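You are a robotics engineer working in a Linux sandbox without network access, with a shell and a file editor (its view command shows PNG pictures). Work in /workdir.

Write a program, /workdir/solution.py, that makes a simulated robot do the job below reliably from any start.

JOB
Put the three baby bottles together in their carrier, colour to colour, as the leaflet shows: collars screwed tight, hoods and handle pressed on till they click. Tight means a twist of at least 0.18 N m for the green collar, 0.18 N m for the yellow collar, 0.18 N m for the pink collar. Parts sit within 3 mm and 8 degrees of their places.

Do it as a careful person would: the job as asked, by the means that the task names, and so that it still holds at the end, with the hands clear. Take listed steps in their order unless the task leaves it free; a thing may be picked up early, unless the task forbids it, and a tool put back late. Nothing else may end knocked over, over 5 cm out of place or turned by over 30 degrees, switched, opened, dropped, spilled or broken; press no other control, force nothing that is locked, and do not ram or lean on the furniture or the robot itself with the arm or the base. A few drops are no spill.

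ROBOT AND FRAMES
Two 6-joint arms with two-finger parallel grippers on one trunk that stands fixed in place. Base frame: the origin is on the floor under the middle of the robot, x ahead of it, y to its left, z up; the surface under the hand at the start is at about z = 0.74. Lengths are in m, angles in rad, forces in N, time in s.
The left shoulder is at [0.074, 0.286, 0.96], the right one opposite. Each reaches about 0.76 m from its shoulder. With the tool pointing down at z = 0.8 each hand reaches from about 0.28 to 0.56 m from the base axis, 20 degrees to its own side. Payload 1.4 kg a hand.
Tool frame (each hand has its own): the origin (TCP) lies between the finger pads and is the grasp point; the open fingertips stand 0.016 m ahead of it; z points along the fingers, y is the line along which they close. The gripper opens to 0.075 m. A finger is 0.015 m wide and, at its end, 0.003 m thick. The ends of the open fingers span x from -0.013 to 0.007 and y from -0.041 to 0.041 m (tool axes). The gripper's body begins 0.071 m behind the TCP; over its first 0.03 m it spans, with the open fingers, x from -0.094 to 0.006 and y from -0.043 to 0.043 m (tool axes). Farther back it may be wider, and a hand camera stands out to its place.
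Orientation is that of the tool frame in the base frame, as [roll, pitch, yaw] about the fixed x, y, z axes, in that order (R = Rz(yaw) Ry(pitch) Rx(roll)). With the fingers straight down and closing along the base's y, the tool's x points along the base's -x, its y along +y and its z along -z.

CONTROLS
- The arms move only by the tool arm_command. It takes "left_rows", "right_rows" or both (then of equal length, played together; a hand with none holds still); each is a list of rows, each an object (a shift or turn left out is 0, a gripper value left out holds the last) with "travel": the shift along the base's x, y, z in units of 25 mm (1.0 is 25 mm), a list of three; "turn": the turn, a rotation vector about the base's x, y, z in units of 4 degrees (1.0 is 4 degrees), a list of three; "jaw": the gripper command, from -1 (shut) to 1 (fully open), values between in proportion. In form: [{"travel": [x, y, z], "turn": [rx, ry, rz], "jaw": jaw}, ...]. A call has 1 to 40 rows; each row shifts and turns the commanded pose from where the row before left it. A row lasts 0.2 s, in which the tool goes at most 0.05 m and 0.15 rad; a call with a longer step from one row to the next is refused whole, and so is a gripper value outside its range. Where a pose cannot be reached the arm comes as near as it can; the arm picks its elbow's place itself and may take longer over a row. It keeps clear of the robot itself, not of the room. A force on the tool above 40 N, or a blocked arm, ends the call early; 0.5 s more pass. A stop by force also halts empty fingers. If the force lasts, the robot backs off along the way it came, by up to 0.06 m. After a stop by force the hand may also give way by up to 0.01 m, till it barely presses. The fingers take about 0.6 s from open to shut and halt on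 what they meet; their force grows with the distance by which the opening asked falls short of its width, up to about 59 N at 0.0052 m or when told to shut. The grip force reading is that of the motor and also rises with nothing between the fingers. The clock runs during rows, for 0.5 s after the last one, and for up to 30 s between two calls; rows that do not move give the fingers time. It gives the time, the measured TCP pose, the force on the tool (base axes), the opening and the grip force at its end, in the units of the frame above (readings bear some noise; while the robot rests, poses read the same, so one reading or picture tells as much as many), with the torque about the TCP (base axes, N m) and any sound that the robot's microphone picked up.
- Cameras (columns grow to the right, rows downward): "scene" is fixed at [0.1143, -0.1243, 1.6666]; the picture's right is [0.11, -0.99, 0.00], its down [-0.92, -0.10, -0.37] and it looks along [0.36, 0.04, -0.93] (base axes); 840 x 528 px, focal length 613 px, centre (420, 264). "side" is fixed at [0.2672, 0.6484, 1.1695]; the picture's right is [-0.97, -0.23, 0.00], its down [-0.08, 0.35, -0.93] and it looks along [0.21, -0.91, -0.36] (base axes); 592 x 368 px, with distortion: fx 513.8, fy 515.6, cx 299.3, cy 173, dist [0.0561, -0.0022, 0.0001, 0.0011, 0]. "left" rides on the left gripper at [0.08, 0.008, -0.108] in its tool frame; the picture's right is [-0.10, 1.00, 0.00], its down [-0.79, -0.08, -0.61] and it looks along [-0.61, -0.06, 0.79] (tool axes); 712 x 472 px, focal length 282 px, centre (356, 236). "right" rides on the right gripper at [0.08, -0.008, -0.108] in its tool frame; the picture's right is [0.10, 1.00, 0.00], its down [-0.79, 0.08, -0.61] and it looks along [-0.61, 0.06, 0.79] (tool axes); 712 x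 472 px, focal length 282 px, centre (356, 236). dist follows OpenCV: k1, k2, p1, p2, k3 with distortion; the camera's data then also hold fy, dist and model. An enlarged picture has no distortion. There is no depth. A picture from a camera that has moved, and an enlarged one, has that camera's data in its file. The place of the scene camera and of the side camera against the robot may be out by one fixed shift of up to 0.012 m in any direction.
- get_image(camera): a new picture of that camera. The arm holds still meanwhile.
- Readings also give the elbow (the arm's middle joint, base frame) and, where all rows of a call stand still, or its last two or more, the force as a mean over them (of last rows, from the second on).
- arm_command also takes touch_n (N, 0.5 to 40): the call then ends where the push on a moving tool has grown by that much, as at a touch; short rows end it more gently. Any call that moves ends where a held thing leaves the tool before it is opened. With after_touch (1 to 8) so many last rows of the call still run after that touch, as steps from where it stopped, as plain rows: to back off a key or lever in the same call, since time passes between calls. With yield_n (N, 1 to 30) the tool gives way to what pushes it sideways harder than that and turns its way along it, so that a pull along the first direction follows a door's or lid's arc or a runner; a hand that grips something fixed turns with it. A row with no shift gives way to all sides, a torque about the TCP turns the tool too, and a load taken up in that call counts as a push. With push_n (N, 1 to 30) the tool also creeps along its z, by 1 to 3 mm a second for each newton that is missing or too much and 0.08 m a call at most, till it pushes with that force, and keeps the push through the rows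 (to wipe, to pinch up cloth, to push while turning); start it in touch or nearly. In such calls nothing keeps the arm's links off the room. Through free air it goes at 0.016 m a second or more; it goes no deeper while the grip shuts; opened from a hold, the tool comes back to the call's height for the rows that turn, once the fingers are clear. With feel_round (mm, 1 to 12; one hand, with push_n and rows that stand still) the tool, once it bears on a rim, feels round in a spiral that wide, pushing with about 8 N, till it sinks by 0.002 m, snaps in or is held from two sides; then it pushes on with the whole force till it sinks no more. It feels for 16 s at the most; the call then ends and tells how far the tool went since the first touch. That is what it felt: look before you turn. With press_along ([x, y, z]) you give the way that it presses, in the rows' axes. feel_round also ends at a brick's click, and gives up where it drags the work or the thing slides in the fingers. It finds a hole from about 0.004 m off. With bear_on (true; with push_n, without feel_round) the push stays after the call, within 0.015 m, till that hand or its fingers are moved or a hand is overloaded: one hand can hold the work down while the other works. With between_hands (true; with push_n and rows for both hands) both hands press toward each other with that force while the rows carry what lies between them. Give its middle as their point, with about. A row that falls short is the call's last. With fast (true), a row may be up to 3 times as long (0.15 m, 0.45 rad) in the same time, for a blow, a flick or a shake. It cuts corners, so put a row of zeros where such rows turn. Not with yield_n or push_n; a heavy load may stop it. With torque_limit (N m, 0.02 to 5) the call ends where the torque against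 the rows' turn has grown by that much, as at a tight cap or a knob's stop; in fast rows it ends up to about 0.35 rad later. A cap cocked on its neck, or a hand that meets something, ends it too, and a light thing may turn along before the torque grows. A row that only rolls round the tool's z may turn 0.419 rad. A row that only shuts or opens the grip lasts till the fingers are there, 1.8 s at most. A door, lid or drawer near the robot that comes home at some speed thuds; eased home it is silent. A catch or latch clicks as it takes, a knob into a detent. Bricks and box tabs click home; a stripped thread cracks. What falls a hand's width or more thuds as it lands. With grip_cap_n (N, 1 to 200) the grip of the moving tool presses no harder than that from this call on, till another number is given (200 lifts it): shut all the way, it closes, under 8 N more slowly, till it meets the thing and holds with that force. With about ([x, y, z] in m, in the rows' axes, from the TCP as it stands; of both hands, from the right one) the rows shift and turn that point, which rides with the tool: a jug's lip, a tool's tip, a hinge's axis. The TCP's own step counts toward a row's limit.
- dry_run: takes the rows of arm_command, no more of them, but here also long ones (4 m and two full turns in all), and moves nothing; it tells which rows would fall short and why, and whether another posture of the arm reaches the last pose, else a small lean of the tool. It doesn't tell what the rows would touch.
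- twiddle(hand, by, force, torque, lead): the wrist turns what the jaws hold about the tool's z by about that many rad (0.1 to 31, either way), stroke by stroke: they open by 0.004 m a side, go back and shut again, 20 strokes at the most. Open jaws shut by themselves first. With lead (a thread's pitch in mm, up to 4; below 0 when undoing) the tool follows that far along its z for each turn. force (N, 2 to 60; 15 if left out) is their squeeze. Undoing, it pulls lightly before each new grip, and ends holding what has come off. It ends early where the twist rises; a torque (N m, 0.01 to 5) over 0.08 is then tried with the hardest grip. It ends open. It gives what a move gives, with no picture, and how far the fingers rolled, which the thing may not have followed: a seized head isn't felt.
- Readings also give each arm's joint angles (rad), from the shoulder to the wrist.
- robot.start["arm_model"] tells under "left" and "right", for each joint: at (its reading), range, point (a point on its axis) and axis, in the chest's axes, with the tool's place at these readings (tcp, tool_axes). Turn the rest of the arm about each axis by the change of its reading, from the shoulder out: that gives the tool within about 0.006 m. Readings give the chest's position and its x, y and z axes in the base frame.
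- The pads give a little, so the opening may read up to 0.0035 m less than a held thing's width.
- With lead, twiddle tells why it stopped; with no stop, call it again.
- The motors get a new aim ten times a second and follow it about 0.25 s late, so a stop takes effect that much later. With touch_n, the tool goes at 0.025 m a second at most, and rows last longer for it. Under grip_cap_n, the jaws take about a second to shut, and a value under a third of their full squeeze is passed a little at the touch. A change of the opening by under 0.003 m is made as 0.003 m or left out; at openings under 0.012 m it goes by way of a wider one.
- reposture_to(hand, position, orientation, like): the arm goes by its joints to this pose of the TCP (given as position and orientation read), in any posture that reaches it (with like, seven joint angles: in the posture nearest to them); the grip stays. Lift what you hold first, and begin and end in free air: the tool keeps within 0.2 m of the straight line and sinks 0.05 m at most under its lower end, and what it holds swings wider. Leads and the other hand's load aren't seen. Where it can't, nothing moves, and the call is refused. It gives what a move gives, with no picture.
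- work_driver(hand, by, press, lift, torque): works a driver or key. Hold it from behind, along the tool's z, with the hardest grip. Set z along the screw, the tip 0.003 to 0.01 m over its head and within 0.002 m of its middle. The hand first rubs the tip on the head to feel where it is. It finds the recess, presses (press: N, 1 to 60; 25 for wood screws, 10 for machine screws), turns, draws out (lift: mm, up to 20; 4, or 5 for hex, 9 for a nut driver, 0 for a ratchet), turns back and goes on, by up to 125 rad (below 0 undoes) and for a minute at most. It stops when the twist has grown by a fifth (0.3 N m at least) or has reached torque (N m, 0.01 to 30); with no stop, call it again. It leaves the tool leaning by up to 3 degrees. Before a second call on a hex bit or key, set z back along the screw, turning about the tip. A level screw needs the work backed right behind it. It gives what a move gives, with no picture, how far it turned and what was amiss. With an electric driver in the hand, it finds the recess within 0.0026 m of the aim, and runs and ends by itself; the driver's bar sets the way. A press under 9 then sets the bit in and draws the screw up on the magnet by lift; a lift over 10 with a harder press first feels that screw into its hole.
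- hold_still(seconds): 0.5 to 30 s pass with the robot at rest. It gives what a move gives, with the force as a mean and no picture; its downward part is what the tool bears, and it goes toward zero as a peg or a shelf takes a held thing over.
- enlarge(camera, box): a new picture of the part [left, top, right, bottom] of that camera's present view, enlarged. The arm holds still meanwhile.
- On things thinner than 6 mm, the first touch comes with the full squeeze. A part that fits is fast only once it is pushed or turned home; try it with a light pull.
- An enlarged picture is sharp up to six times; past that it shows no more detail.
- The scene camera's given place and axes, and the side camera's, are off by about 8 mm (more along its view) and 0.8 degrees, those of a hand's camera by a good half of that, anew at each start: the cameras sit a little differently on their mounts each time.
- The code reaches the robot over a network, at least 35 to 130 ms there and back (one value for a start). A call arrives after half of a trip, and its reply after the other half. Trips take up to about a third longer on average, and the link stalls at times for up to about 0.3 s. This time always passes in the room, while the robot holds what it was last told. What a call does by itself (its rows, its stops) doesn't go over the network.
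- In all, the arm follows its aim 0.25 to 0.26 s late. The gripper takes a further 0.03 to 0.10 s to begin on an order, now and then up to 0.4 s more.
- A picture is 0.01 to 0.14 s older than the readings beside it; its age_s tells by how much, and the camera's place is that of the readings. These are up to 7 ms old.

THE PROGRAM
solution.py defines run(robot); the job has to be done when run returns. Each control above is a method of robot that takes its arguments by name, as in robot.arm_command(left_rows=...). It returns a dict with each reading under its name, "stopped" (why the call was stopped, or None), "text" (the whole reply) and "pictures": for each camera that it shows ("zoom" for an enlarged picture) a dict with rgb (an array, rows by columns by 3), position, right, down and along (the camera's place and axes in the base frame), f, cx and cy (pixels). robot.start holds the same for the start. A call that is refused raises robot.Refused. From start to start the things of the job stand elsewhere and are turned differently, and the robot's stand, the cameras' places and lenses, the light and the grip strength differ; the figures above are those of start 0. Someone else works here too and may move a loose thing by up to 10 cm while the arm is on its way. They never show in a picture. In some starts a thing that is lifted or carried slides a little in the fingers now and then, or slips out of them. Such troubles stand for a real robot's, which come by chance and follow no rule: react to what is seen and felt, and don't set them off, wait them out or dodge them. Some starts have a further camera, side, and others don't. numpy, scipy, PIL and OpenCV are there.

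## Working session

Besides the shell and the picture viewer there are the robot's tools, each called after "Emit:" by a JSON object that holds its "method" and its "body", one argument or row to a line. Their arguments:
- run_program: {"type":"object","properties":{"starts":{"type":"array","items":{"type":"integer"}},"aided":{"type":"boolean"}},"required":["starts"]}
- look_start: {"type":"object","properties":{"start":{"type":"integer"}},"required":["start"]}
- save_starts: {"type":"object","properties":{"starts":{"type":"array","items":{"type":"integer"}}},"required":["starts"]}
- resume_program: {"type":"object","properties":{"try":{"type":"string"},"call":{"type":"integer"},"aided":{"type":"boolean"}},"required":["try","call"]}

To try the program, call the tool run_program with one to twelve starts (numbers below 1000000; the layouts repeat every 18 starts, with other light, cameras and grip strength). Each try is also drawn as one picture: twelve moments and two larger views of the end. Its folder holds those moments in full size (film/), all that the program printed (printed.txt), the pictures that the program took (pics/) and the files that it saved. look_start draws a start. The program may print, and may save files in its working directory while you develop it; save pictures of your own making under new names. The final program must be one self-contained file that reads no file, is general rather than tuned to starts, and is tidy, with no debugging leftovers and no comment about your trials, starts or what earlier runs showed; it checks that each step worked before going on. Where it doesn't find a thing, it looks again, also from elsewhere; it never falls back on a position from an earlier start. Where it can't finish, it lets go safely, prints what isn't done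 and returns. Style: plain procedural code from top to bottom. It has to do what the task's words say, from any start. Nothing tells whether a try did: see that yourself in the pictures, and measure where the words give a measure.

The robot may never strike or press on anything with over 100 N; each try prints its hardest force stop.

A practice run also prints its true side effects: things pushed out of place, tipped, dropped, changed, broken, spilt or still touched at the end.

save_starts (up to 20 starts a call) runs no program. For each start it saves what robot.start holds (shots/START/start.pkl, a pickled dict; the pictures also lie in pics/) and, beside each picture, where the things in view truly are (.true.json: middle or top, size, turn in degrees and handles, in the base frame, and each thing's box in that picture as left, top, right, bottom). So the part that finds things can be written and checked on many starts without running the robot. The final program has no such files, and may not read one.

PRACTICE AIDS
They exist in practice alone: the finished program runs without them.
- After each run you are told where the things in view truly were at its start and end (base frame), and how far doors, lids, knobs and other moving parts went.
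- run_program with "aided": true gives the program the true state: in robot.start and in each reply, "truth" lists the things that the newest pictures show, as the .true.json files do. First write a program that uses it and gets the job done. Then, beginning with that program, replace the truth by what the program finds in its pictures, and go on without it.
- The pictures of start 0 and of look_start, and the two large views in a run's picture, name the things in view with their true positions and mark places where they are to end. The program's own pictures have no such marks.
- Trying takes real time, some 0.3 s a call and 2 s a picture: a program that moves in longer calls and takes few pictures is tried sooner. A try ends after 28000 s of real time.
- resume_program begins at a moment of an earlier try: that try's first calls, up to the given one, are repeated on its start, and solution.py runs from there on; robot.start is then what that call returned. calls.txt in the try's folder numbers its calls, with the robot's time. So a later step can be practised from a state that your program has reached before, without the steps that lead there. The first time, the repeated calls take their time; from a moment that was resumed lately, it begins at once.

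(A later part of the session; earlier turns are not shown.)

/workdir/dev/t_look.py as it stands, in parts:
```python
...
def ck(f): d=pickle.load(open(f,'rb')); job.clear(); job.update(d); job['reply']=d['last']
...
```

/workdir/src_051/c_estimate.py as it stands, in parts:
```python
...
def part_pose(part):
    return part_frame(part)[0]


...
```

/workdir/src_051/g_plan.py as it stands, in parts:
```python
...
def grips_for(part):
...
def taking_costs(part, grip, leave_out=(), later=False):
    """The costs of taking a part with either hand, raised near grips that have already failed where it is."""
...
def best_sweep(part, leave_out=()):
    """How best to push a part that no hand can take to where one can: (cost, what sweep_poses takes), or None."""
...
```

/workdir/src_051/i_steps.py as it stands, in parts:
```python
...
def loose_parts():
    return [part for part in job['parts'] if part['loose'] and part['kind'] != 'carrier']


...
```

```bash
cd /workdir; cat src/f_find.py; cat dev/t_look.py dev/sim.py dev/t_costs.py; cat lg.sh; ls runs/051_start63 | head -30
```

```text
from e_room import *
# ---------------------------------------------------------------- finding parts in a picture

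TABLE_AREA = np.array([(0.17, -0.48), (0.8, 0.48)])


def rest_poses(part, slope):
    """The poses in which a part's axis leans by this slope and its lowest point is at height 0."""
    R, count = rot([0, slope, 0]), 1 + int((16 + SHAPES[part['kind']]['height'] / 0.005) * np.sin(slope))
    return [pose(-(part_points(part) @ R[2]).min() * UP, rot(UP * 2 * np.pi * i / count) @ R) for i in range(count)]


def tinted_spots(view, tint, radius, height, area):
    """The points at a height over an area that have some of the tint round them in the picture."""
    if ('near', tint) not in view:
        view['near', tint] = cv2.resize(colour_map(view, tint), None, fx=0.25, fy=0.25, interpolation=cv2.INTER_AREA)
    spots = np.stack(np.meshgrid(*(np.arange(low, high, 2.5 * MM) for low, high in area.T), [height]), -1)[:, :, 0]
    pixels, depth = project(view, spots)
    around = pixels[:, :, None] + (0.8 * radius * view['f'] / np.maximum(depth, 0.02))[..., None, None] * np.r_[[[0, 0]], np.eye(2), -np.eye(2)]
    return spots[in_picture(view, pixels, depth) & (sample(view['near', tint], around / 4).mean(-1) > 0.12)]


def outline_scores(view, tint, edge, shifts):
    """How well an outline bounds the tint when it is shifted by each of these."""
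    scale = view['f'] / project(view, edge['points'][0])[1]
    normals = edge_normals(view, edge)[1] * max(1.5, 2 * MM * scale)
    spots = project(view, edge['points'] + shifts[:, None])[0]
    inside, outside = (sample(colour_map(view, tint), spots + sign * normals) for sign in (-1, 1))
    contrast = np.linalg.norm(sample(view['rgb'], spots - normals) - sample(view['rgb'], spots + normals), axis=2)
    border = np.where(edge['bore'], 1, 1 - (0.2 if tint == 'white' else 0.7) * outside)
    return (inside * border * ramp(contrast, 0.02, 0.1)).mean(1)


def scan(view, kind, tint, rests, area):
    """Slides the outline of a shape, resting in ways that are equally high, over an area. Gives the best places as (score, pose)."""
    shape, found = SHAPES[kind], []
    spots = tinted_spots(view, tint, shape['radius'], TABLE + apply(rests[0], UP * shape['height'] / 2)[2], area)
    cells = np.floor(spots / 0.07) @ [1, 100, 0]
    for cell, rest in itertools.product(np.unique(cells), rests):
        half = rest[:3, 2] * shape['height'] / 2
        feet = spots[cells == cell] - half
        if shape['height'] > 0.1:
            feet = feet[sample(view['near', tint], project(view, feet[:, None] + np.outer((0.3, 0.6, 1.4), half))[0] / 4).mean(1) > 0.25]
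        if len(feet):
            centre = feet.mean(0)
            edge = outline(shape, centre, rest[:3, 2], view['T'][:3, 3], (shape['radius'] + shape['height'] / 3) / 8)
            feet = feet[np.argsort(-outline_scores(view, tint, only(edge, slice(0, None, 4)), feet - centre))[:30]]
            scores = outline_scores(view, tint, edge, feet - centre)
            found.append((scores.max(), pose(feet[scores.argmax()], rest[:3, :3])))
    return sorted((each for each in found if each[0] > 0.3), key=lambda each: -each[0])


def middle_of(part, T=None):
    return apply(part_pose(part) if T is None else T, UP * SHAPES[part['pieces'][0][0]]['height'] / 2)


def can_rest(part, T):
    """A part can't be where another one is, and a tall one doesn't lean without a prop."""
    middle, own = middle_of(part, T), SHAPES[part['pieces'][0][0]]
    for other, shape, _, foot, axis in solids(all_frames()) if part['kind'] != 'carrier' else []:
        along = np.clip((middle - foot) @ axis, 0, shape['height'])
        if other is not part and np.linalg.norm(middle - foot - along * axis) < 0.6 * (shape['radius'] + own['radius']):
            return False
    if own['height'] < 0.1 or abs(T[2, 2]) < 0.15 or T[2, 2] > 0.98:
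        return True
    points = apply(T, part_points(part))
    return gap_to_parts(room_for('left', [part], True), points[points[:, 2] > TABLE + 0.015]).min() < 0.008


def tint_share(view, part):
    """How much of the part's expected area has its tint."""
    T, shares = part_pose(part), []
    frames = all_frames()
    for tint, edge in visible_edges(view, part, frames, solids(frames)):
        pixels, normals = edge_normals(view, moved(edge, T))
        shares += list(sample(colour_map(view, tint), (pixels - 2 * normals)[:, None])[:, 0])
    return np.mean(shares) if shares else 0.0


def shows(part):
    """Whether the last picture bore the part out."""
    return part['fit'] > 0.5 and part['seen'] >= 12


def try_place(view, part, T, fallen, reaches=None, keep=True):
    """How well a part at about T fits the picture; 0 if it doesn't. If it has fallen, height and lean may be off too."""
    x, P, local = job['x'].copy(), job['P'].copy(), part['local']
    put_at(part, T, np.zeros(6))
    upright = adjoint(inverse(T) @ pose(middle_of(part, T)))
    doubt = [0.015, 0.015, 0.006, 0.15, 0.15, 0.15] if fallen else [0.04, 0.04, 0.0003, 0.003, 0.003, 0.2]
    job['P'][part['slot'], part['slot']] = upright @ np.diag(np.square(doubt)) @ upright.T
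    job['parts'].append(part)
    observe([view], [part], reaches)
    fit = part['fit'] * (part['fit'] > (0.82 if part['kind'] == 'handle' else 0.73) and part['seen'] >= 20 and tint_share(view, part) > 0.45)
    if not (fit and keep):
        job['parts'].pop()
        job.update(x=x, P=P)
        part.update(local=local, fit=0.0)
    return fit


def carrier_places(view):
    """Poses of the carrier that two of its rings suggest."""
    rings = {tint: scan(view, 'ring', tint, [pose(UP * PLATE)], TABLE_AREA)[:3] for tint in COLOURS}
    found = []
    for first, second in (('green', 'pink'), ('green', 'yellow'), ('yellow', 'pink')):
        for (score_a, A), (score_b, B) in itertools.product(rings[first], rings[second]):
            span = B[:3, 3] - A[:3, 3]
            if abs(np.linalg.norm(span) / np.linalg.norm(RING_AT[second] - RING_AT[first]) - 1) < 0.1:
                R = rot(UP * np.arctan2(span[1], span[0]))
                found.append(((score_a + score_b) / 2, pose((A + B)[:3, 3] / 2 - R @ (RING_AT[first] + RING_AT[second]) / 2, R)))
    return sorted(found, key=lambda place: -place[0])


def missing():
    return [part for part in job['kit'] if part not in job['parts']]


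def carried_over(T, middle, before, after):
    """Where a resting part lies that the camera saw at T, now that the camera's own place is known better."""
    eye, ray = after[:3, 3], after[:3, :3] @ before[:3, :3].T @ (middle - before[:3, 3])
    return pose(eye + ray * (middle[2] - eye[2]) / ray[2] - middle) @ T


def places_for(view, part, fallen, area):
    """Where the picture suggests that a part rests, best first, as (score, pose)."""
    if part['kind'] == 'carrier':
        return carrier_places(view)
    places = []
    for slope in np.arange(0, 181 if fallen else 1, 15) * DEG:
        places += scan(view, *part['pieces'][0][:2], rest_poses(part, slope), area)
    mistaken = [spot for name, spot in job['mistaken'] if name == part['name']]
    places = sorted(places, key=lambda place: -place[0])[:200]
    return [(score, T) for score, T in places if all(np.linalg.norm(middle_of(part, T) - spot) > 0.025 for spot in mistaken)]


def find(view, wanted, least=0.5, fallen=False, area=TABLE_AREA):
    """Seeks parts whose places aren't known; with fallen, in any way that they can lie or lean."""
    view['T'] = before = camera_frame(view['camera'])[0]
    offers, reaches = [], (12, 8, 5, 3) if fallen else (5, 3)
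    for part in {part['name']: part for part in wanted}.values():
        places = (place for place in places_for(view, part, fallen, area) if place[0] > least and can_rest(part, place[1]))
        for score, T in itertools.islice(places, 16):
            offers.append((try_place(view, part, T, fallen, reaches, keep=False) if fallen else score, part['name'], T))
    for score, name, T in sorted(offers, key=lambda offer: -offer[0]):
        part = next((part for part in wanted if part['name'] == name and part not in job['parts']), None)
        if part and score:
            T = carried_over(T, middle_of(part, T), before, camera_frame(view['camera'])[0])
            if can_rest(part, T):
                try_place(view, part, T, fallen, reaches)
                dev('tried', name, score, T[:3, 3], T[2, 2], part in job['parts'], quiet=True)  # DEV


def review(view):
    """Follows loose parts that aren't where the picture should show them. True if any has moved."""
    any_moved = False
    for part in [part for part in job['parts'] if part['loose'] and not part['holder'] and part['seen'] >= 20 and part['fit'] < 0.45]:
        before = part_pose(part)
        job['parts'].remove(part)
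        find(view, [part], 0.6, area=before[:2, 3] + np.array([[-0.13], [0.13]]))
        if part not in job['parts']:
            job['parts'].append(part)
        elif np.linalg.norm((part_pose(part) - before)[:3, 3]) > 0.004:
            dev('MOVED', part['name'], before[:3, 3], part_pose(part)[:3, 3], view=view)  # DEV
            any_moved = True
            for rider in riders(part):
                put_at(rider, part_pose(part) @ inverse(before) @ part_pose(rider), [0.003, 0.003, 0.0003, 0.003, 0.003, 0])
    return any_moved


def look(cameras, middle=None, reach=None):
    views = [take_picture(camera) if middle is None else close_up(camera, middle, reach) for camera in cameras]
    dev(keep=views)  # DEV
    observe(views, job['parts'])
    for view in views: dev(view=view, quiet=True)  # DEV
    return views


def pivot_of(part):
    """The point of its axis about which a part may tip: between the fingers, or else its foot."""
    return apply(inverse(part_pose(part)), tool_pose(part['holder'])[:3, 3]) * UP if part['holder'] else np.zeros(3)


def ways_off(part):
    """What may have moved if a part doesn't fit a picture, and by how much, from little to much."""
    if part['kind'] != 'carrier' and (part['holder'] or part['loose']):
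        return [(part, [0.004, 0.004, 0.004, 0.18, 0.18, 0])]
    slides = [(the('carrier'), [slide, slide, 0, 0, 0, 7 * slide]) for slide in (0.001, 0.007, 0.02)]
    return slides if part['kind'] == 'carrier' else [(part, [0.0015, 0.0015, 0, 0.01, 0.01, 0])] + slides[1:]


def look_at(parts, cameras, middle=None, reach=None):
    """Looks with the cameras, and follows parts that have shifted a little. True if each of the parts was made out."""
    views = look(cameras, middle, reach)
    for part in parts:
        for mover, sigmas in ways_off(part):
            if part['seen'] >= 30 and part['fit'] < 0.68:
                refit(views, part, mover, sigmas, pivot_of(part))
                for view in views: dev('  refit', part['name'], part['fit'], view=view, quiet=True)  # DEV
    return all(shows(part) for part in parts)


def list_kit():
    kinds = [('carrier', 'white'), ('handle', 'white')] + [('vent', 'blue'), ('teat', 'amber')] * 3
    kinds += itertools.product(('bottle', 'collar', 'hood'), COLOURS)
    job['kit'] = [add_part(kind, colour, np.eye(4), np.zeros(6)) for kind, colour in kinds]
    job.update(patch=np.array([[0.0, 0.0, 1.0]]), mistaken=[], tight=set())


def the(kind, colour=None):
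    return next(part for part in job['kit'] if part['kind'] == kind and colour in (None, part['colour']))
from sim import *
import os,re
def ck(f): d=pickle.load(open(f,'rb')); job.clear(); job.update(d); job['reply']=d['last']
if __name__=='__main__':
 for run in sorted(glob.glob('/workdir/runs/049*')):
  for c in re.findall(r'<over c(\d+)>',open(run+'/log.txt').read()):
    ck(f'{run}/c{c}.pkl'); p=[p for p in job['parts'] if p['holder']][0]; h=p['holder']; o=OTHER[h]
    if p['kind'] not in sys.argv[1].split(','): continue
    if p['kind'] in('handle','bottle'): seat=make_seat(p['kind'],the('carrier'),p['colour'])
    else: seat=make_seat(p['kind'],min([b for b in job['parts'] if b['kind']=='bottle'],key=lambda b:np.linalg.norm((part_pose(b)-part_pose(p))[:2,3])))
    mid=seat_point(seat)+seat['meets']*UP; pts=mid+block(*[(-10,0,10)]*3); parts=[p,seat['base']]
    old=tool_pose(o); oldyaw=np.arctan2(*tool_pose(h)[1::-1,2]); setpose(o,rest_pose(o))
    y=best_yaw(p,GRIPS[p['kind']],seat); T=hold_pose(in_hand(p),seat_point(seat)+(seat['clears']+.018)*UP,y); setpose(h,reading_for(h,T))
    t=time.time(); L=best_lookout(o,parts,mid); t=time.time()-t
    ah=unit((mid-camera_frame(h)[0][:3,3])*[1,1,0])
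    def d(T): return f"hid {hidden_shares(o,T[None],pts,parts)[0]:.2f} asd {np.linalg.norm(np.cross((T@job['mount'][o]['T'])[:3,2],ah)):.2f} q{np.degrees(posture(o,T)['angles'][3:]).round().astype(int)} d{np.linalg.norm(T[:3,3]-mid):.2f}"
    print(run[-2:],c,p['kind'][:2],h[0],f"yaw {(oldyaw-heading(h,mid))/DEG:.0f}->{(y-heading(h,mid))/DEG:.0f}",'old',d(old),'| new',d(L[0]) if L else None,'%.1fs'%t)
from lay import *
HANDLES={0:(.58,-.24),1:(.67,-.37),2:(.59,-.15),3:(.68,-.18),4:(.37,-.17),5:(.47,-.08),6:(.37,-.35),7:(.36,-.2),9:(.52,-.31),10:(.41,-.22),12:(.28,-.16),13:(.62,-.27),14:(.527,-.202),15:(.32,-.36),16:(.43,-.31)}
class Fake:
    Refused=KeyError
    def __init__(s,n): s.start=pickle.load(open(f'/workdir/shots/{n}/start.pkl','rb'))
    def get_image(s,camera): return s.start
def setpose(h,T,w=None):
    job['reply']=dict(job['reply']); job['reply'][h+'_position']=T[:3,3]; job['reply'][h+'_orientation']=Rotation.from_matrix(T[:3,:3]).as_euler('xyz')
    if w is not None: job['reply'][h+'_width']=w
def all_truth(n):
    import glob
    L=layout(n)
    for m in range(500,520):
        if m%18==n: L+=layout(m)
    for f in glob.glob('/workdir/runs/03[34]_start*/survey.pkl'):
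        if int(f.split('start')[1].split('/')[0])%18==n: L+=pickle.load(open(f,'rb'))[1]
    out=[]
    for t in L:
        if not any(t['name']==u['name'] and np.hypot(*np.subtract(t['centre'],u['centre'])[:2])<.01 for u in out): out.append(t)
    return out
def setup(n):
    job.clear(); start_job(Fake(n)); list_kit(); from_truth([t for t in all_truth(n) if 'handle' not in t['name']])
    job['parts'].append(add_part('handle','white',pose([*HANDLES.get(n,(.45,-.42)),TABLE]),np.zeros(6)))
    job['kit']=list(job['parts']); mark_patch()
    for h in HANDS: setpose(h,rest_pose(h))
import i_steps as S
def fake():
    def take(p,g,c): p['c']=c; p['g']=g; return True
    def deliver(p,g,seat):
        c=p['c']; out.append(f"{p['kind'][:2]}:{c['hand'][0]}{c['tilt']/DEG:.0f}/{c['cost']:.1f}")
        if p['kind'] in('bottle','handle'): put_at(p,pose(seat_point(seat)),np.zeros(6)); p['loose']=False
        else: join(p,seat['base'],seat['at'])
    def set_down(p,g,spots):
        c=p['c']; h=c['hand']; pt=grip_point(p,g); local=inverse(grasp_pose(pt,g,heading(h,pt)+c['turn'],c['tilt']))@part_pose(p)
        cost,T,spot=best_set_down(h,p,local,spots)
        out.append(f"SHIFT({p['name']} {pt[:2].round(2)} {h[0]}{c['tilt']/DEG:.0f} tip{g['tip']*1e3:.0f} c{c['cost']:.1f} ->{spot[:2].round(2)} lean{np.degrees(np.arccos(min(1,(T@local)[2,2]))):.0f})"); put_at(p,pose(spot),np.zeros(6))
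    def tighten(b):
        c=split(b); s=longest_stroke(c,b); join(c,b,UP*.1015); job['tight'].add(b['colour']); out.append(f"tw{s['span']/DEG:.0f}" if np.isfinite(s['cost']) else 'NOSTROKE')
    def sweep(p):
        b=best_sweep(p); out.append(f"SWEEP({p['name']} {b})")
        if b: P=sweep_poses(p,*b[1]); put_at(p,pose((P[-1]-P[1])[:3,3])@part_pose(p),np.zeros(6)); out.append(str(part_pose(p)[:3,3])+'   ')
        return b is not None
    S.sweep=sweep
    S.take,S.deliver,S.set_down,S.tighten=take,deliver,set_down,tighten
out=[]
if __name__=='__main__':
  fake()
  for n in (map(int,sys.argv[1:]) if sys.argv[1:] else range(18)):
    setup(n); out.clear(); t0=time.time()
    try:
        for _ in range(30):
            if not S.advance(): break
    except Exception as e: out.append(repr(e))
    print(f"L{n}",' '.join(o for o in out if not(o[2]==':' and float(o.split('/')[1])<4) and o!='tw90'),'%.0fs'%(time.time()-t0),flush=True)
from sim import *
for n in range(18):
    setup(n); o=''
    for p in loose_parts():
        if p['kind']=='bottle': continue
        c=[[min(c.min() for c in taking_costs(p,g,loose_parts(),later).values()) for g in grips_for(p)] for later in (False,True)]
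        if c[1][0]>2.5: o+=f" | {p['name']} {part_pose(p)[:2,3].round(2)} now {np.round(c[0],1)} later {np.round(c[1],1)}"
    print(n,o,flush=True)
#!/bin/bash
# lg.sh run [from-call] [to-call] : log without picture lines
f=$(ls -d runs/$1* | head -1)/log.txt
awk -v a=${2:-0} -v b=${3:-99999} '{c=substr($2,2)+0; if(c>=a&&c<=b)print}' $f | grep -v -E "${SKIP:-^[0-9]+s c[0-9]+ t[0-9]+ +(\[v|tried|travel)}" | sed 's/np.float64//g; s/  */ /g' | cut -c1-${W:-170}
c109.pkl
c131.pkl
c147.pkl
c160.pkl
c182.pkl
c195.pkl
c217.pkl
c228.pkl
c244.pkl
c265.pkl
c276.pkl
c292.pkl
c312.pkl
c32.pkl
c322.pkl
c332.pkl
c342.pkl
c352.pkl
c368.pkl
c378.pkl
c394.pkl
c414.pkl
c425.pkl
c426.pkl
c44.pkl
c60.pkl
c75.pkl
calls.txt
film
film.png
```

```bash
cd /workdir; SKIP='tried|home|creep|pre |\[v|travel' W=200 ./lg.sh 051_start63 0 500 | grep -E '==|SHIFT|SWEEP|BALK|NOT|TROUBLE|FORGET|MOVED| at ' | head -80; cd dev; cat > t_shut.py <<'E'
from t_look import *
for f in sys.argv[1:]:
    ck(f); print(f)
    for p in loose_parts():
        if p['kind']=='bottle': continue
        c=[[min(c.min() for c in taking_costs(p,g,loose_parts(),later).values()) for g in grips_for(p)] for later in (False,True)]
        c2=[[min(c.min() for c in taking_costs(p,g,[],later).values()) for g in grips_for(p)] for later in (False,True)]
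        if c[1][0]>2.5: print(f" | {p['name']} {part_pose(p)[:2,3].round(3)} now {np.round(c[0],1)} later {np.round(c[1],1)}  with all: {np.round(c2[0],1)} {np.round(c2[1],1)}", best_sweep(p,loose_parts()), best_sweep(p))
E
python3 t_shut.py ../runs/051_start63/c32.pkl ../runs/051_start63/c44.pkl; python3 t_costs.py
```

```text
44s c32 t31 == next yellow bottle [ 0.349 -0.13 ] left 1.1 <bottle c32>
51s c37 t44 at yellow bottle left tilt 39 turn -30 miss [1.1 0.3 1.7] 0.90
95s c60 t80 == next pink bottle [0.408 0.173] right 2.0 <bottle c60>
106s c68 t102 at pink bottle right tilt 45 turn 30 miss [-0.7 -0.2 1.6] 0.81
170s c109 t161 == next green bottle [ 0.681 -0.09 ] right 3.9 <bottle c109>
182s c118 t180 at green bottle right tilt 54 turn 20 miss [-1.073 0.583 -1.059] 0.83
186s c121 t184 NOT OVER False 0.97 0.96
230s c147 t219 == next blue vent [ 0.555 -0.212] right 1.4 <vent c147>
238s c153 t232 at blue vent right tilt 36 turn -20 miss [0.262 1.188 1.274] 0.97
277s c182 t271 == next blue vent [ 0.328 -0.25 ] left 2.8 <vent c182>
283s c188 t280 at blue vent left tilt 42 turn -40 miss [ 0.2 -0.2 1.9] 0.98
329s c217 t327 == next blue vent [0.694 0.013] left inf <vent c217>
330s c217 t327 SHIFT blue vent [0.694 0.013 0.74 ] [0.002 0. 1. ] cost=19.54 hand=left tilt=0.89 turn=-0.35 0.0138 <shift c217>
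342s c227 t349 at blue vent left tilt 51 turn -20 miss [ 5.2 -1.9 9.8] 0.90
342s c227 t349 BALK blue vent left 0.90 None
343s c228 t350 == next blue vent [0.694 0.013] left inf <vent c228>
344s c228 t350 SHIFT blue vent [0.694 0.013 0.74 ] [0.002 0. 1. ] cost=24.69 hand=left tilt=0.89 turn=-0.35 0.0138 <shift c228>
349s c233 t356 at blue vent left tilt 51 turn -20 miss [0.6 0.1 1.9] 0.98
350s c234 t358 BALK blue vent left 0.98 None
350s c234 t358 NOT HELD blue vent 0.0322 9.10 0.98
351s c236 t361 FORGET blue vent [0.694 0.013 0.74 ]
361s c244 t371 == next blue vent [0.694 0.013] left inf <vent c244>
362s c244 t371 SHIFT blue vent [0.694 0.013 0.74 ] [ 0. -0. 1.] cost=inf None <shift c244>
365s c244 t371 SHIFT amber teat [0.571 0.121 0.74 ] [-0. 0.001 1. ] cost=10.35 hand=left tilt=0.63 turn=0.35 0.0085 <shift c244>
372s c249 t383 at amber teat left tilt 36 turn 20 miss [ 0.4 -1.6 0.8] 0.98
386s c257 t398 FORGET amber teat [ 0.38 -0.097 0.739]
396s c265 t408 == next blue vent [0.693 0.013] left inf <vent c265>
398s c265 t408 SHIFT blue vent [0.693 0.013 0.74 ] [0. 0. 1.] cost=27.77 hand=left tilt=0.89 turn=-0.35 0.0138 <shift c265>
415s c275 t437 at blue vent left tilt 51 turn -20 miss [ -5.4 1. -10.6] 0.99
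415s c275 t437 BALK blue vent left 0.99 None
415s c276 t438 == next blue vent [0.693 0.012] left inf <vent c276>
417s c276 t438 SHIFT blue vent [0.693 0.012 0.74 ] [ 0. -0. 1.] cost=32.81 hand=left tilt=0.89 turn=-0.35 0.0138 <shift c276>
421s c281 t444 at blue vent left tilt 51 turn -20 miss [-0.7 0.7 1.5] 0.97
422s c282 t446 BALK blue vent left 0.97 None
422s c282 t446 NOT HELD blue vent 0.0319 8.90 0.97
423s c284 t448 FORGET blue vent [0.693 0.012 0.74 ]
433s c292 t458 == next blue vent [0.693 0.012] left inf <vent c292>
435s c292 t458 SHIFT blue vent [0.693 0.012 0.74 ] [0. 0. 1.] cost=37.87 hand=left tilt=0.89 turn=-0.35 0.0138 <shift c292>
448s c301 t484 at blue vent left tilt 51 turn -20 miss [ 0.1 -0.7 2.2] 0.95
449s c302 t487 BALK blue vent left 0.95 None
449s c302 t487 NOT HELD blue vent 0.0322 11.80 0.95
453s c304 t489 FORGET blue vent [0.694 0.012 0.74 ]
463s c312 t500 == next blue vent [0.694 0.013] left inf <vent c312>
465s c312 t500 SHIFT blue vent [0.694 0.013 0.74 ] [0. 0. 1.] cost=43.16 hand=left tilt=0.89 turn=-0.35 0.0138 <shift c312>
477s c321 t521 at blue vent left tilt 51 turn -20 miss [ 3.8 -2.1 7.2] 0.92
477s c321 t521 BALK blue vent left 0.92 None
477s c322 t522 == next blue vent [0.694 0.013] left inf <vent c322>
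479s c322 t522 SHIFT blue vent [0.694 0.013 0.74 ] [-0. 0. 1.] cost=48.20 hand=left tilt=0.89 turn=-0.35 0.0138 <shift c322>
490s c331 t540 at blue vent left tilt 51 turn -20 miss [-2.2 0.2 -4.6] 0.98
490s c331 t540 BALK blue vent left 0.98 None
490s c332 t541 == next blue vent [0.694 0.012] left inf <vent c332>
493s c332 t541 SHIFT blue vent [0.694 0.012 0.74 ] [0. 0. 1.] cost=53.27 hand=left tilt=0.89 turn=-0.35 0.0138 <shift c332>
503s c341 t559 at blue vent left tilt 51 turn -20 miss [-5.5 2.1 -9.2] 0.98
503s c341 t559 BALK blue vent left 0.98 None
503s c342 t560 == next blue vent [0.694 0.012] left inf <vent c342>
505s c342 t560 SHIFT blue vent [0.694 0.012 0.74 ] [ 0. -0. 1.] cost=58.32 hand=left tilt=0.89 turn=-0.35 0.0138 <shift c342>
515s c351 t579 at blue vent left tilt 51 turn -20 miss [-2.8 0.7 -6.2] 0.97
515s c351 t579 BALK blue vent left 0.97 None
516s c352 t580 == next blue vent [0.694 0.012] left inf <vent c352>
518s c352 t580 SHIFT blue vent [0.694 0.012 0.74 ] [ 0. -0. 1.] cost=63.35 hand=left tilt=0.89 turn=-0.35 0.0138 <shift c352>
523s c357 t586 at blue vent left tilt 51 turn -20 miss [ 1.084 1.045 -0.053] 0.98
524s c358 t589 BALK blue vent left 0.98 None
524s c358 t589 NOT HELD blue vent 0.0322 14.70 0.98
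526s c360 t592 FORGET blue vent [0.695 0.012 0.74 ]
538s c368 t602 == next blue vent [0.692 0.011] left inf <vent c368>
540s c368 t602 SHIFT blue vent [0.692 0.011 0.74 ] [ 0. -0. 1.] cost=67.72 hand=left tilt=0.89 turn=-0.35 0.0138 <shift c368>
553s c377 t625 at blue vent left tilt 51 turn -20 miss [ 1.8 -1.1 4.8] 0.98
553s c377 t625 BALK blue vent left 0.98 None
554s c378 t626 == next blue vent [0.692 0.011] left inf <vent c378>
556s c378 t626 SHIFT blue vent [0.692 0.011 0.74 ] [ 0. -0. 1.] cost=72.76 hand=left tilt=0.89 turn=-0.35 0.0138 <shift c378>
561s c383 t633 at blue vent left tilt 51 turn -20 miss [ 0.041 -0.948 0.755] 0.98
562s c384 t635 BALK blue vent left 0.98 None
562s c384 t635 NOT HELD blue vent 0.0322 11.90 0.98
564s c386 t637 FORGET blue vent [0.692 0.01 0.74 ]
574s c394 t647 == next blue vent [0.692 0.01 ] left inf <vent c394>
575s c394 t647 SHIFT blue vent [0.692 0.01 0.74 ] [ 0. -0. 1.] cost=77.65 hand=left tilt=0.89 turn=-0.35 0.0138 <shift c394>
588s c403 t666 at blue vent left tilt 51 turn -20 miss [-1.4 0.1 -0.5] 0.95
589s c404 t668 BALK blue vent left 0.95 None
589s c404 t668 NOT HELD blue vent 0.0319 11.10 0.95
591s c406 t671 FORGET blue vent [0.692 0.01 0.74 ]
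../runs/051_start63/c32.pkl
 | amber teat [0.57 0.12] now [1.8 1.3] later [2.6 2.3]  with all: [1.8 1.5] [2.9 2.7] (np.float64(5.2428296777574666), ('right', -1, np.float64(0.3490658503988659), np.float64(0.6806784082777885), 0.036)) (np.float64(5.379724376630567), ('right', -1, np.float64(0.3490658503988659), np.float64(0.6806784082777885), 0.036))
 | blue vent [0.69 0.01] now [4.9 3.5] later [inf 4.6]  with all: [inf 7.1] [inf 7.1] (np.float64(10.485935603119271), ('left', 1, np.float64(0.0), np.float64(0.7330382858376184), 0.036)) (np.float64(14.508788970333242), ('left', -1, np.float64(-0.2617993877991494), np.float64(0.8901179185171081), 0.06))
../runs/051_start63/c44.pkl
 | amber teat [0.57 0.12] now [1.8 1.3] later [2.7 2.4]  with all: [1.8 1.5] [3.  2.7] (np.float64(5.445522550891819), ('right', -1, np.float64(0.3490658503988659), np.float64(0.6806784082777885), 0.036)) (np.float64(5.607706795495663), ('right', -1, np.float64(0.3490658503988659), np.float64(0.6806784082777885), 0.036))
 | blue vent [0.69 0.01] now [5.  3.6] later [inf 4.7]  with all: [inf 7.1] [inf 7.1] (np.float64(10.53374494749712), ('left', 1, np.float64(0.0), np.float64(0.7330382858376184), 0.036)) (np.float64(14.67058582613665), ('left', -1, np.float64(-0.2617993877991494), np.float64(0.8901179185171081), 0.06))
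0  | blue vent [ 0.27 -0.06] now [2.7 2.5] later [2.7 2.5]
1  | blue vent [0.32 0.15] now [2.6 2.4] later [2.6 2.4]
2  | blue vent [0.72 0.01] now [inf inf] later [inf inf] | pink hood [ 0.32 -0.32] now [3.3 2.6] later [3.3 2.6]
3  | blue vent [ 0.38 -0.24] now [2.8 2.5] later [2.8 2.5] | green hood [ 0.74 -0.08] now [inf 2.8] later [inf 2.8] | yellow collar [0.35 0.23] now [2.5 2.3] later [2.5 2.3]
4  | blue vent [ 0.24 -0.32] now [2.6 2.4] later [2.6 2.4]
5  | pink collar [0.22 0.3 ] now [3.2 2.9] later [3.2 2.9]
6  | blue vent [ 0.31 -0.36] now [3.5 3.3] later [3.5 3.3]
7 
8  | pink hood [ 0.62 -0.04] now [1.5 0.9] later [inf 2.2]
9  | blue vent [0.69 0.01] now [inf 5.1] later [inf inf] | amber teat [0.57 0.12] now [1.5 1. ] later [2.7 2.4]
10  | yellow hood [ 0.7  -0.13] now [2.3 1.6] later [2.9 2.1]
11  | green hood [0.64 0.06] now [1.9 0.9] later [2.7 2.2]
12  | amber teat [0.31 0.32] now [3.6 2.8] later [3.6 2.8]
13 
14  | blue vent [0.22 0.06] now [3.  2.7] later [3.  2.7] | pink collar [0.58 0.13] now [1.5 1.3] later [2.7 2.5]
15  | green hood [ 0.73 -0.34] now [2.8 1.8] later [2.8 1.8]
16 
17  | blue vent [ 0.32 -0.14] now [2.6 2.5] later [2.6 2.5]
```

View /workdir/runs/051_start63/film.png

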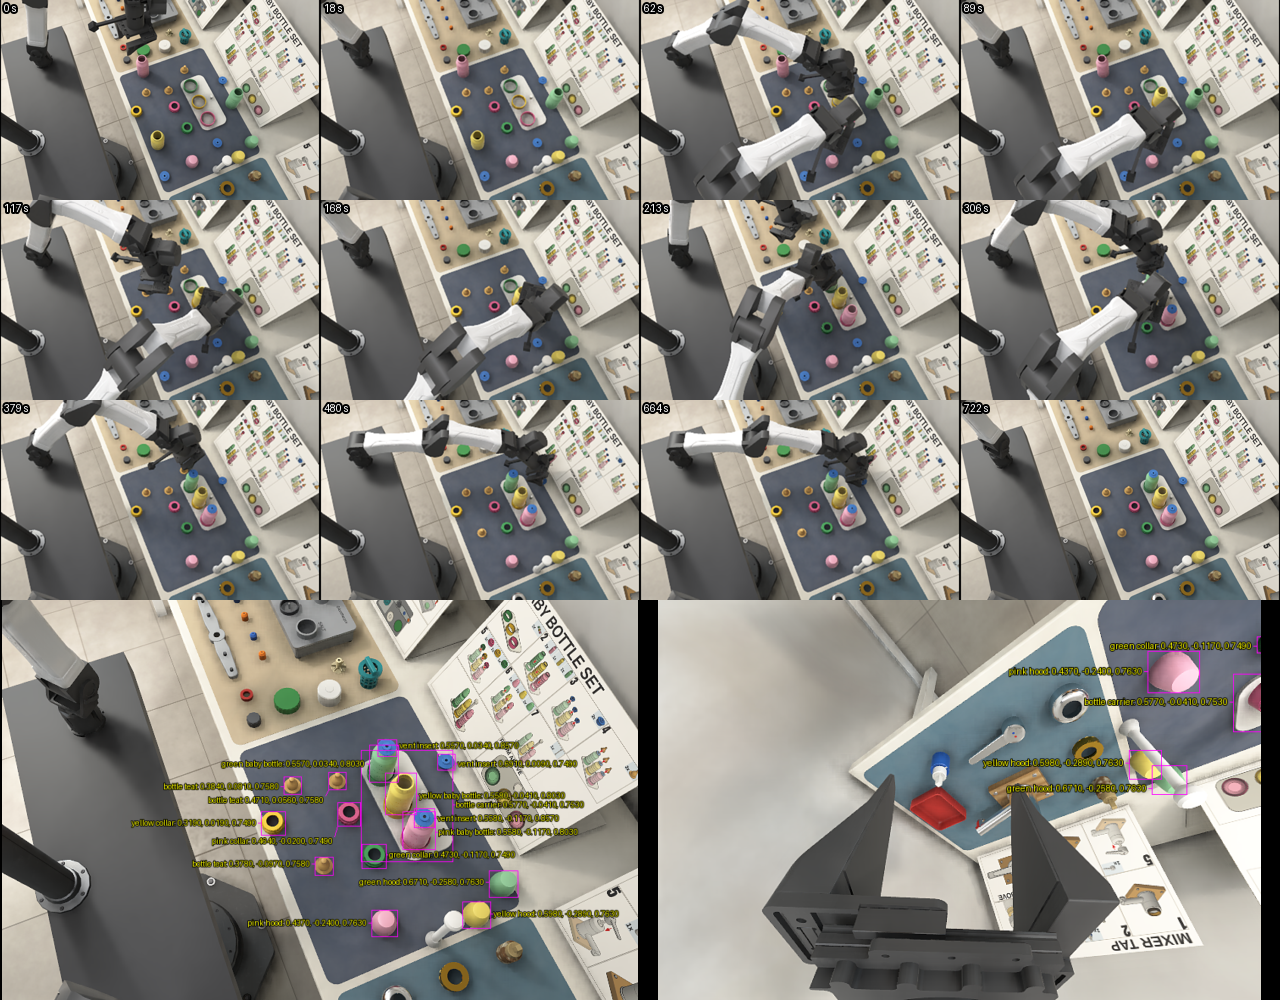

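```bash
cd /workdir; SKIP='tried|home|pre |\[v' W=220 ./lg.sh 051_start63 217 345 | grep -E 'creep| at |REPLY' ; sed -n 1,75p src/b_shapes.py
```

```text
338s c224 t340 creep left [-0.38, 1.37, 0.65, 0.18, -0.31, 0.28] miss [3.1, 20.4, -24.0, -1.5, 1.9, 4.9] trail [-3.0, -7.9, 8.0, -7.2, 5.4, -2.9]
340s c225 t343 creep left [-0.38, 1.37, 0.65, 0.18, -0.31, 0.28] miss [1.1, 5.7, 14.0, -0.4, 1.1, 5.5] trail [-3.0, 7.3, -6.0, -7.5, 4.6, -6.0]
341s c226 t346 creep left [-0.38, 1.37, 0.65, 0.18, -0.31, 0.28] miss [1.7, 1.6, -10.2, -3.7, -0.3, 3.3] trail [-3.0, 11.2, 2.7, -4.7, 4.8, -6.0]
342s c227 t349 creep left [-0.38, 1.37, 0.66, 0.18, -0.31, 0.28] miss [-0.9, 1.7, 22.8, -1.2, 1.8, -3.3] trail [-1.9, 11.4, -8.0, -6.1, 2.7, -2.5]
342s c227 t349 at blue vent left tilt 51 turn -20 miss [ 5.2 -1.9 9.8] 0.90
349s c233 t356 at blue vent left tilt 51 turn -20 miss [0.6 0.1 1.9] 0.98
372s c249 t383 at amber teat left tilt 36 turn 20 miss [ 0.4 -1.6 0.8] 0.98
384s c255 t395 creep left [-0.89, 0.76, 1.74, -0.03, -0.22, 0.33] miss [4.8, -1.5, 8.5, -1.3, -2.1, 2.2] trail [-3.0, 13.0, -0.5, -6.7, -5.5, 3.9]
409s c272 t427 creep left [-0.38, 1.37, 0.65, 0.19, -0.3, 0.28] miss [4.2, 5.2, -5.0, 2.8, 3.5, 2.4] trail [-1.9, 7.3, 8.0, -8.0, 3.4, -4.2]
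412s c273 t431 creep left [-0.38, 1.37, 0.65, 0.19, -0.3, 0.28] miss [1.6, 1.4, -0.7, 0.9, 4.8, 3.0] trail [-3.0, 11.8, 8.0, -8.0, -1.2, -6.0]
414s c274 t435 creep left [-0.38, 1.37, 0.65, 0.19, -0.3, 0.28] miss [1.8, 4.0, 28.0, -15.6, 1.3, 0.4] trail [-3.0, 8.7, -8.0, 7.1, -2.5, -6.0]
415s c275 t437 creep left [-0.38, 1.37, 0.65, 0.19, -0.3, 0.28] miss [1.6, -3.5, -21.5, 1.7, -0.1, 0.0] trail [-3.0, 13.0, 8.0, -8.0, -2.7, -5.9]
415s c275 t437 at blue vent left tilt 51 turn -20 miss [ -5.4 1. -10.6] 0.99
421s c281 t444 at blue vent left tilt 51 turn -20 miss [-0.7 0.7 1.5] 0.97
443s c298 t472 creep left [-0.38, 1.38, 0.63, 0.2, -0.3, 0.28] miss [2.7, 1.8, 18.6, -21.4, 1.3, 1.6] trail [-0.5, 11.4, -8.0, 8.0, 3.8, -6.0]
445s c299 t476 creep left [-0.38, 1.38, 0.63, 0.2, -0.3, 0.28] miss [0.7, 3.8, 12.7, -8.3, 3.2, -2.1] trail [-2.3, 9.8, -6.0, 1.1, -0.1, -3.8]
446s c300 t480 creep left [-0.38, 1.38, 0.63, 0.2, -0.3, 0.28] miss [1.4, 2.5, 13.3, -10.2, 2.5, -2.5] trail [-3.0, 10.3, -4.7, 1.5, -2.8, -1.5]
448s c301 t484 creep left [-0.38, 1.38, 0.63, 0.2, -0.3, 0.28] miss [1.0, 10.6, -15.8, 11.7, -0.8, -2.5] trail [-3.0, 1.9, 8.0, -8.0, -2.1, 0.8]
448s c301 t484 at blue vent left tilt 51 turn -20 miss [ 0.1 -0.7 2.2] 0.95
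473s c318 t512 creep left [-0.38, 1.39, 0.62, 0.2, -0.3, 0.28] miss [-0.9, 8.7, -23.5, -12.8, 3.5, 0.1] trail [-2.2, 4.3, 8.0, 4.8, 3.9, -6.0]
474s c319 t515 creep left [-0.38, 1.39, 0.62, 0.2, -0.3, 0.28] miss [-0.0, 10.8, 16.7, -6.1, 5.7, -0.5] trail [-0.7, 2.1, -8.0, -1.9, -2.1, -6.0]
475s c320 t518 creep left [-0.38, 1.39, 0.62, 0.2, -0.3, 0.28] miss [2.2, 3.7, -15.0, -4.7, -2.6, -0.4] trail [-3.0, 8.7, 8.0, -4.0, -3.2, -5.3]
477s c321 t521 creep left [-0.38, 1.39, 0.62, 0.2, -0.3, 0.28] miss [0.4, -3.0, 24.8, -4.7, -0.1, -0.8] trail [-3.0, 13.0, -8.0, -3.8, -2.7, -4.2]
477s c321 t521 at blue vent left tilt 51 turn -20 miss [ 3.8 -2.1 7.2] 0.92
486s c328 t532 creep left [-0.39, 1.39, 0.61, 0.21, -0.3, 0.28] miss [1.0, 5.1, 17.7, -19.8, -3.6, -2.1] trail [-3.0, 8.0, -8.0, 8.0, -2.9, 6.0]
487s c329 t534 creep left [-0.39, 1.39, 0.61, 0.21, -0.3, 0.28] miss [-0.5, 15.8, -38.3, 11.4, -3.6, 3.0] trail [-2.5, -2.8, 8.0, -8.0, 0.8, 2.8]
488s c330 t537 creep left [-0.39, 1.39, 0.61, 0.21, -0.3, 0.28] miss [-0.7, 5.1, 23.9, -8.4, -3.5, 3.8] trail [-0.1, 7.5, -8.0, -0.3, 4.3, -0.9]
490s c331 t540 creep left [-0.39, 1.39, 0.61, 0.21, -0.3, 0.28] miss [0.8, 0.9, -16.0, 7.4, -0.3, 3.3] trail [-2.1, 11.8, 8.0, -8.0, 4.9, -4.4]
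490s c331 t540 at blue vent left tilt 51 turn -20 miss [-2.2 0.2 -4.6] 0.98
499s c338 t551 creep left [-0.39, 1.39, 0.61, 0.21, -0.3, 0.28] miss [0.8, 12.7, 6.4, -5.8, -1.1, -3.4] trail [2.2, 0.4, 1.5, -2.6, 3.5, 4.2]
500s c339 t553 creep left [-0.39, 1.39, 0.61, 0.21, -0.3, 0.28] miss [-0.2, 12.6, -11.6, -6.4, 1.9, -1.8] trail [-0.4, 0.3, 3.6, -1.3, 1.7, 6.0]
501s c340 t557 creep left [-0.39, 1.39, 0.61, 0.21, -0.3, 0.28] miss [1.3, 14.0, -0.8, 5.9, -1.3, 0.1] trail [-2.4, -1.0, 8.0, -8.0, 3.4, 6.0]
503s c341 t559 creep left [-0.39, 1.39, 0.61, 0.21, -0.3, 0.28] miss [-0.3, 0.1, -21.5, -5.7, 2.0, 0.3] trail [-2.5, 12.6, 8.0, -3.0, 0.8, 5.7]
503s c341 t559 at blue vent left tilt 51 turn -20 miss [-5.5 2.1 -9.2] 0.98
from a_base import *
# ---------------------------------------------------------------- the parts' shapes

# (radius, height) in mm, from the middle of the underside round the outside to the top or to the rim of the bore
PROFILES = {
    'bottle': [(0, 0), (21, 0), (23.3, 1.1), (24.1, 3.5), (24.1, 86.3), (23.2, 90.8), (21.2, 93.8), (18.6, 97.5), (17.6, 100),
               (17.6, 112), (14.1, 112)],
    'vent': [(0, 0), (13.1, 0), (13.8, 0.7), (13.8, 11), (17.3, 11), (17.3, 13), (8.3, 13), (8.3, 16.2), (7.5, 17), (3, 17)],
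    'teat': [(0, 0), (17.2, 0), (17.2, 2.6), (11.8, 2.6), (11.8, 8.1), (10.6, 14.5), (4.9, 24.6), (4.9, 28), (5.5, 31),
             (4.8, 34), (0, 36)],
    'collar': [(0, 0), (22.2, 0), (22.2, 10), (19.8, 10), (19.8, 17.4), (19.2, 18), (12, 18)],
    'hood': [(0, 0), (22.4, 0), (22.5, 12.2), (16, 43), (0, 43)],
    'handle': [(0, 0), (15.1, 0), (15.1, 2), (9.4, 18.2), (7.1, 18.2), (7.1, 150), (15, 161), (15, 170), (11.5, 175), (0, 175)],
    'ring': [(0, 0), (27.6, 0), (27.6, 19.6), (27.2, 20), (26, 20)],
    'peg': [(0, 0), (5.6, 0), (5.6, 16.8), (4.4, 18), (0, 18)],
}
SOFT_WIDTHS = {'teat': 22.25 * MM, 'bottle': 47.2 * MM}   # these go oval in a grip that reads less
COLOURS = ('green', 'yellow', 'pink')
PLATE = 7 * MM
RING_AT = {colour: np.array([x * MM, -19.8 * MM, PLATE]) for colour, x in zip(COLOURS, (-76, 0, 76))}
PEG_AT = np.array([0, 35.2 * MM, PLATE])
ON_BOTTLE = {'vent': 101 * MM, 'teat': 114 * MM, 'collar': 108 * MM, 'hood': 112 * MM}   # where a part's foot comes to rest
# hue in degrees and saturation, under white light
TINTS = {'green': (137, 0.52), 'yellow': (46.5, 0.75), 'pink': (335, 0.54), 'blue': (217, 0.63), 'amber': (37, 0.48),
         'pale green': (139, 0.28), 'pale yellow': (52, 0.48), 'pale pink': (333, 0.26)}


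def make_shape(profile):
    points = np.array(profile, float) * MM
    steps = np.diff(points, axis=0)
    normals = unit(np.c_[steps[:, 1], -steps[:, 0]])
    if points[-1, 0] > 0:
        normals = np.r_[normals, [[-1.0, 0.0]]]
    heights = np.linspace(0, points[:, 1].max(), 400)
    radii = np.zeros_like(heights)
    for i in np.flatnonzero(steps[:, 1] > 0):
        span = (heights >= points[i, 1]) & (heights <= points[i + 1, 1])
        radii[span] = np.maximum(radii[span], np.interp(heights[span], points[i:i + 2, 1], points[i:i + 2, 0]))
    return {'points': points, 'normals': normals, 'heights': heights, 'radii': radii, 'height': heights[-1], 'radius': radii.max(),
            'bulk': np.maximum.accumulate(radii[::-1])[::-1]}


SHAPES = {kind: make_shape(profile) for kind, profile in PROFILES.items()}


def covers(shape, foot, axis, points, eye, margin, behind=False):
    """Which points the part hides from the eye or, with behind, which points have the part as their backdrop."""
    ray = unit(eye - points) * (-1 if behind else 1)
    offset = points - foot
    z0, dz = offset @ axis, ray @ axis
    flat0, flat = offset - np.outer(z0, axis), ray - np.outer(dz, axis)
    a, b, c = np.maximum((flat * flat).sum(1), 1e-9), (flat0 * flat).sum(1), (flat0 * flat0).sum(1)
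    root = np.sqrt(np.maximum(b * b - a * (c - (shape['radius'] + max(margin, 0)) ** 2), 0))
    dz = np.where(abs(dz) < 1e-6, 1e-6, dz)
    ends = np.sort([-z0 / dz, (shape['height'] - z0) / dz], axis=0)
    enter = np.maximum(np.maximum((-b - root) / a, ends[0]), 0.5 * MM)
    leave = np.minimum(np.minimum((-b + root) / a, ends[1]), np.inf if behind else np.linalg.norm(eye - points, axis=1))
    hit = np.zeros(len(points), bool)
    k = np.flatnonzero(leave > enter)
    if len(k):
        t = enter[k, None] + (leave - enter)[k, None] * np.linspace(0.01, 0.99, 40)
        radius = np.sqrt(np.maximum(a[k, None] * t * t + 2 * b[k, None] * t + c[k, None], 0))
        hit[k] = (radius < np.interp(z0[k, None] + t * dz[k, None], shape['heights'], shape['radii']) + margin).any(1)
    return hit


def outline(shape, foot, axis, eye, gap):
    """Points on the outline that the eye sees, the way along it, the way out of the part, and which lie on the bore."""
    rise = (eye - foot) @ axis
    near = eye - foot - rise * axis + 1e-7
    distance, near = np.linalg.norm(near), unit(near)
    side = np.cross(axis, near)
    P, N = shape['points'], shape['normals']
    rows = []
    for i in range(1, len(N)):
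```

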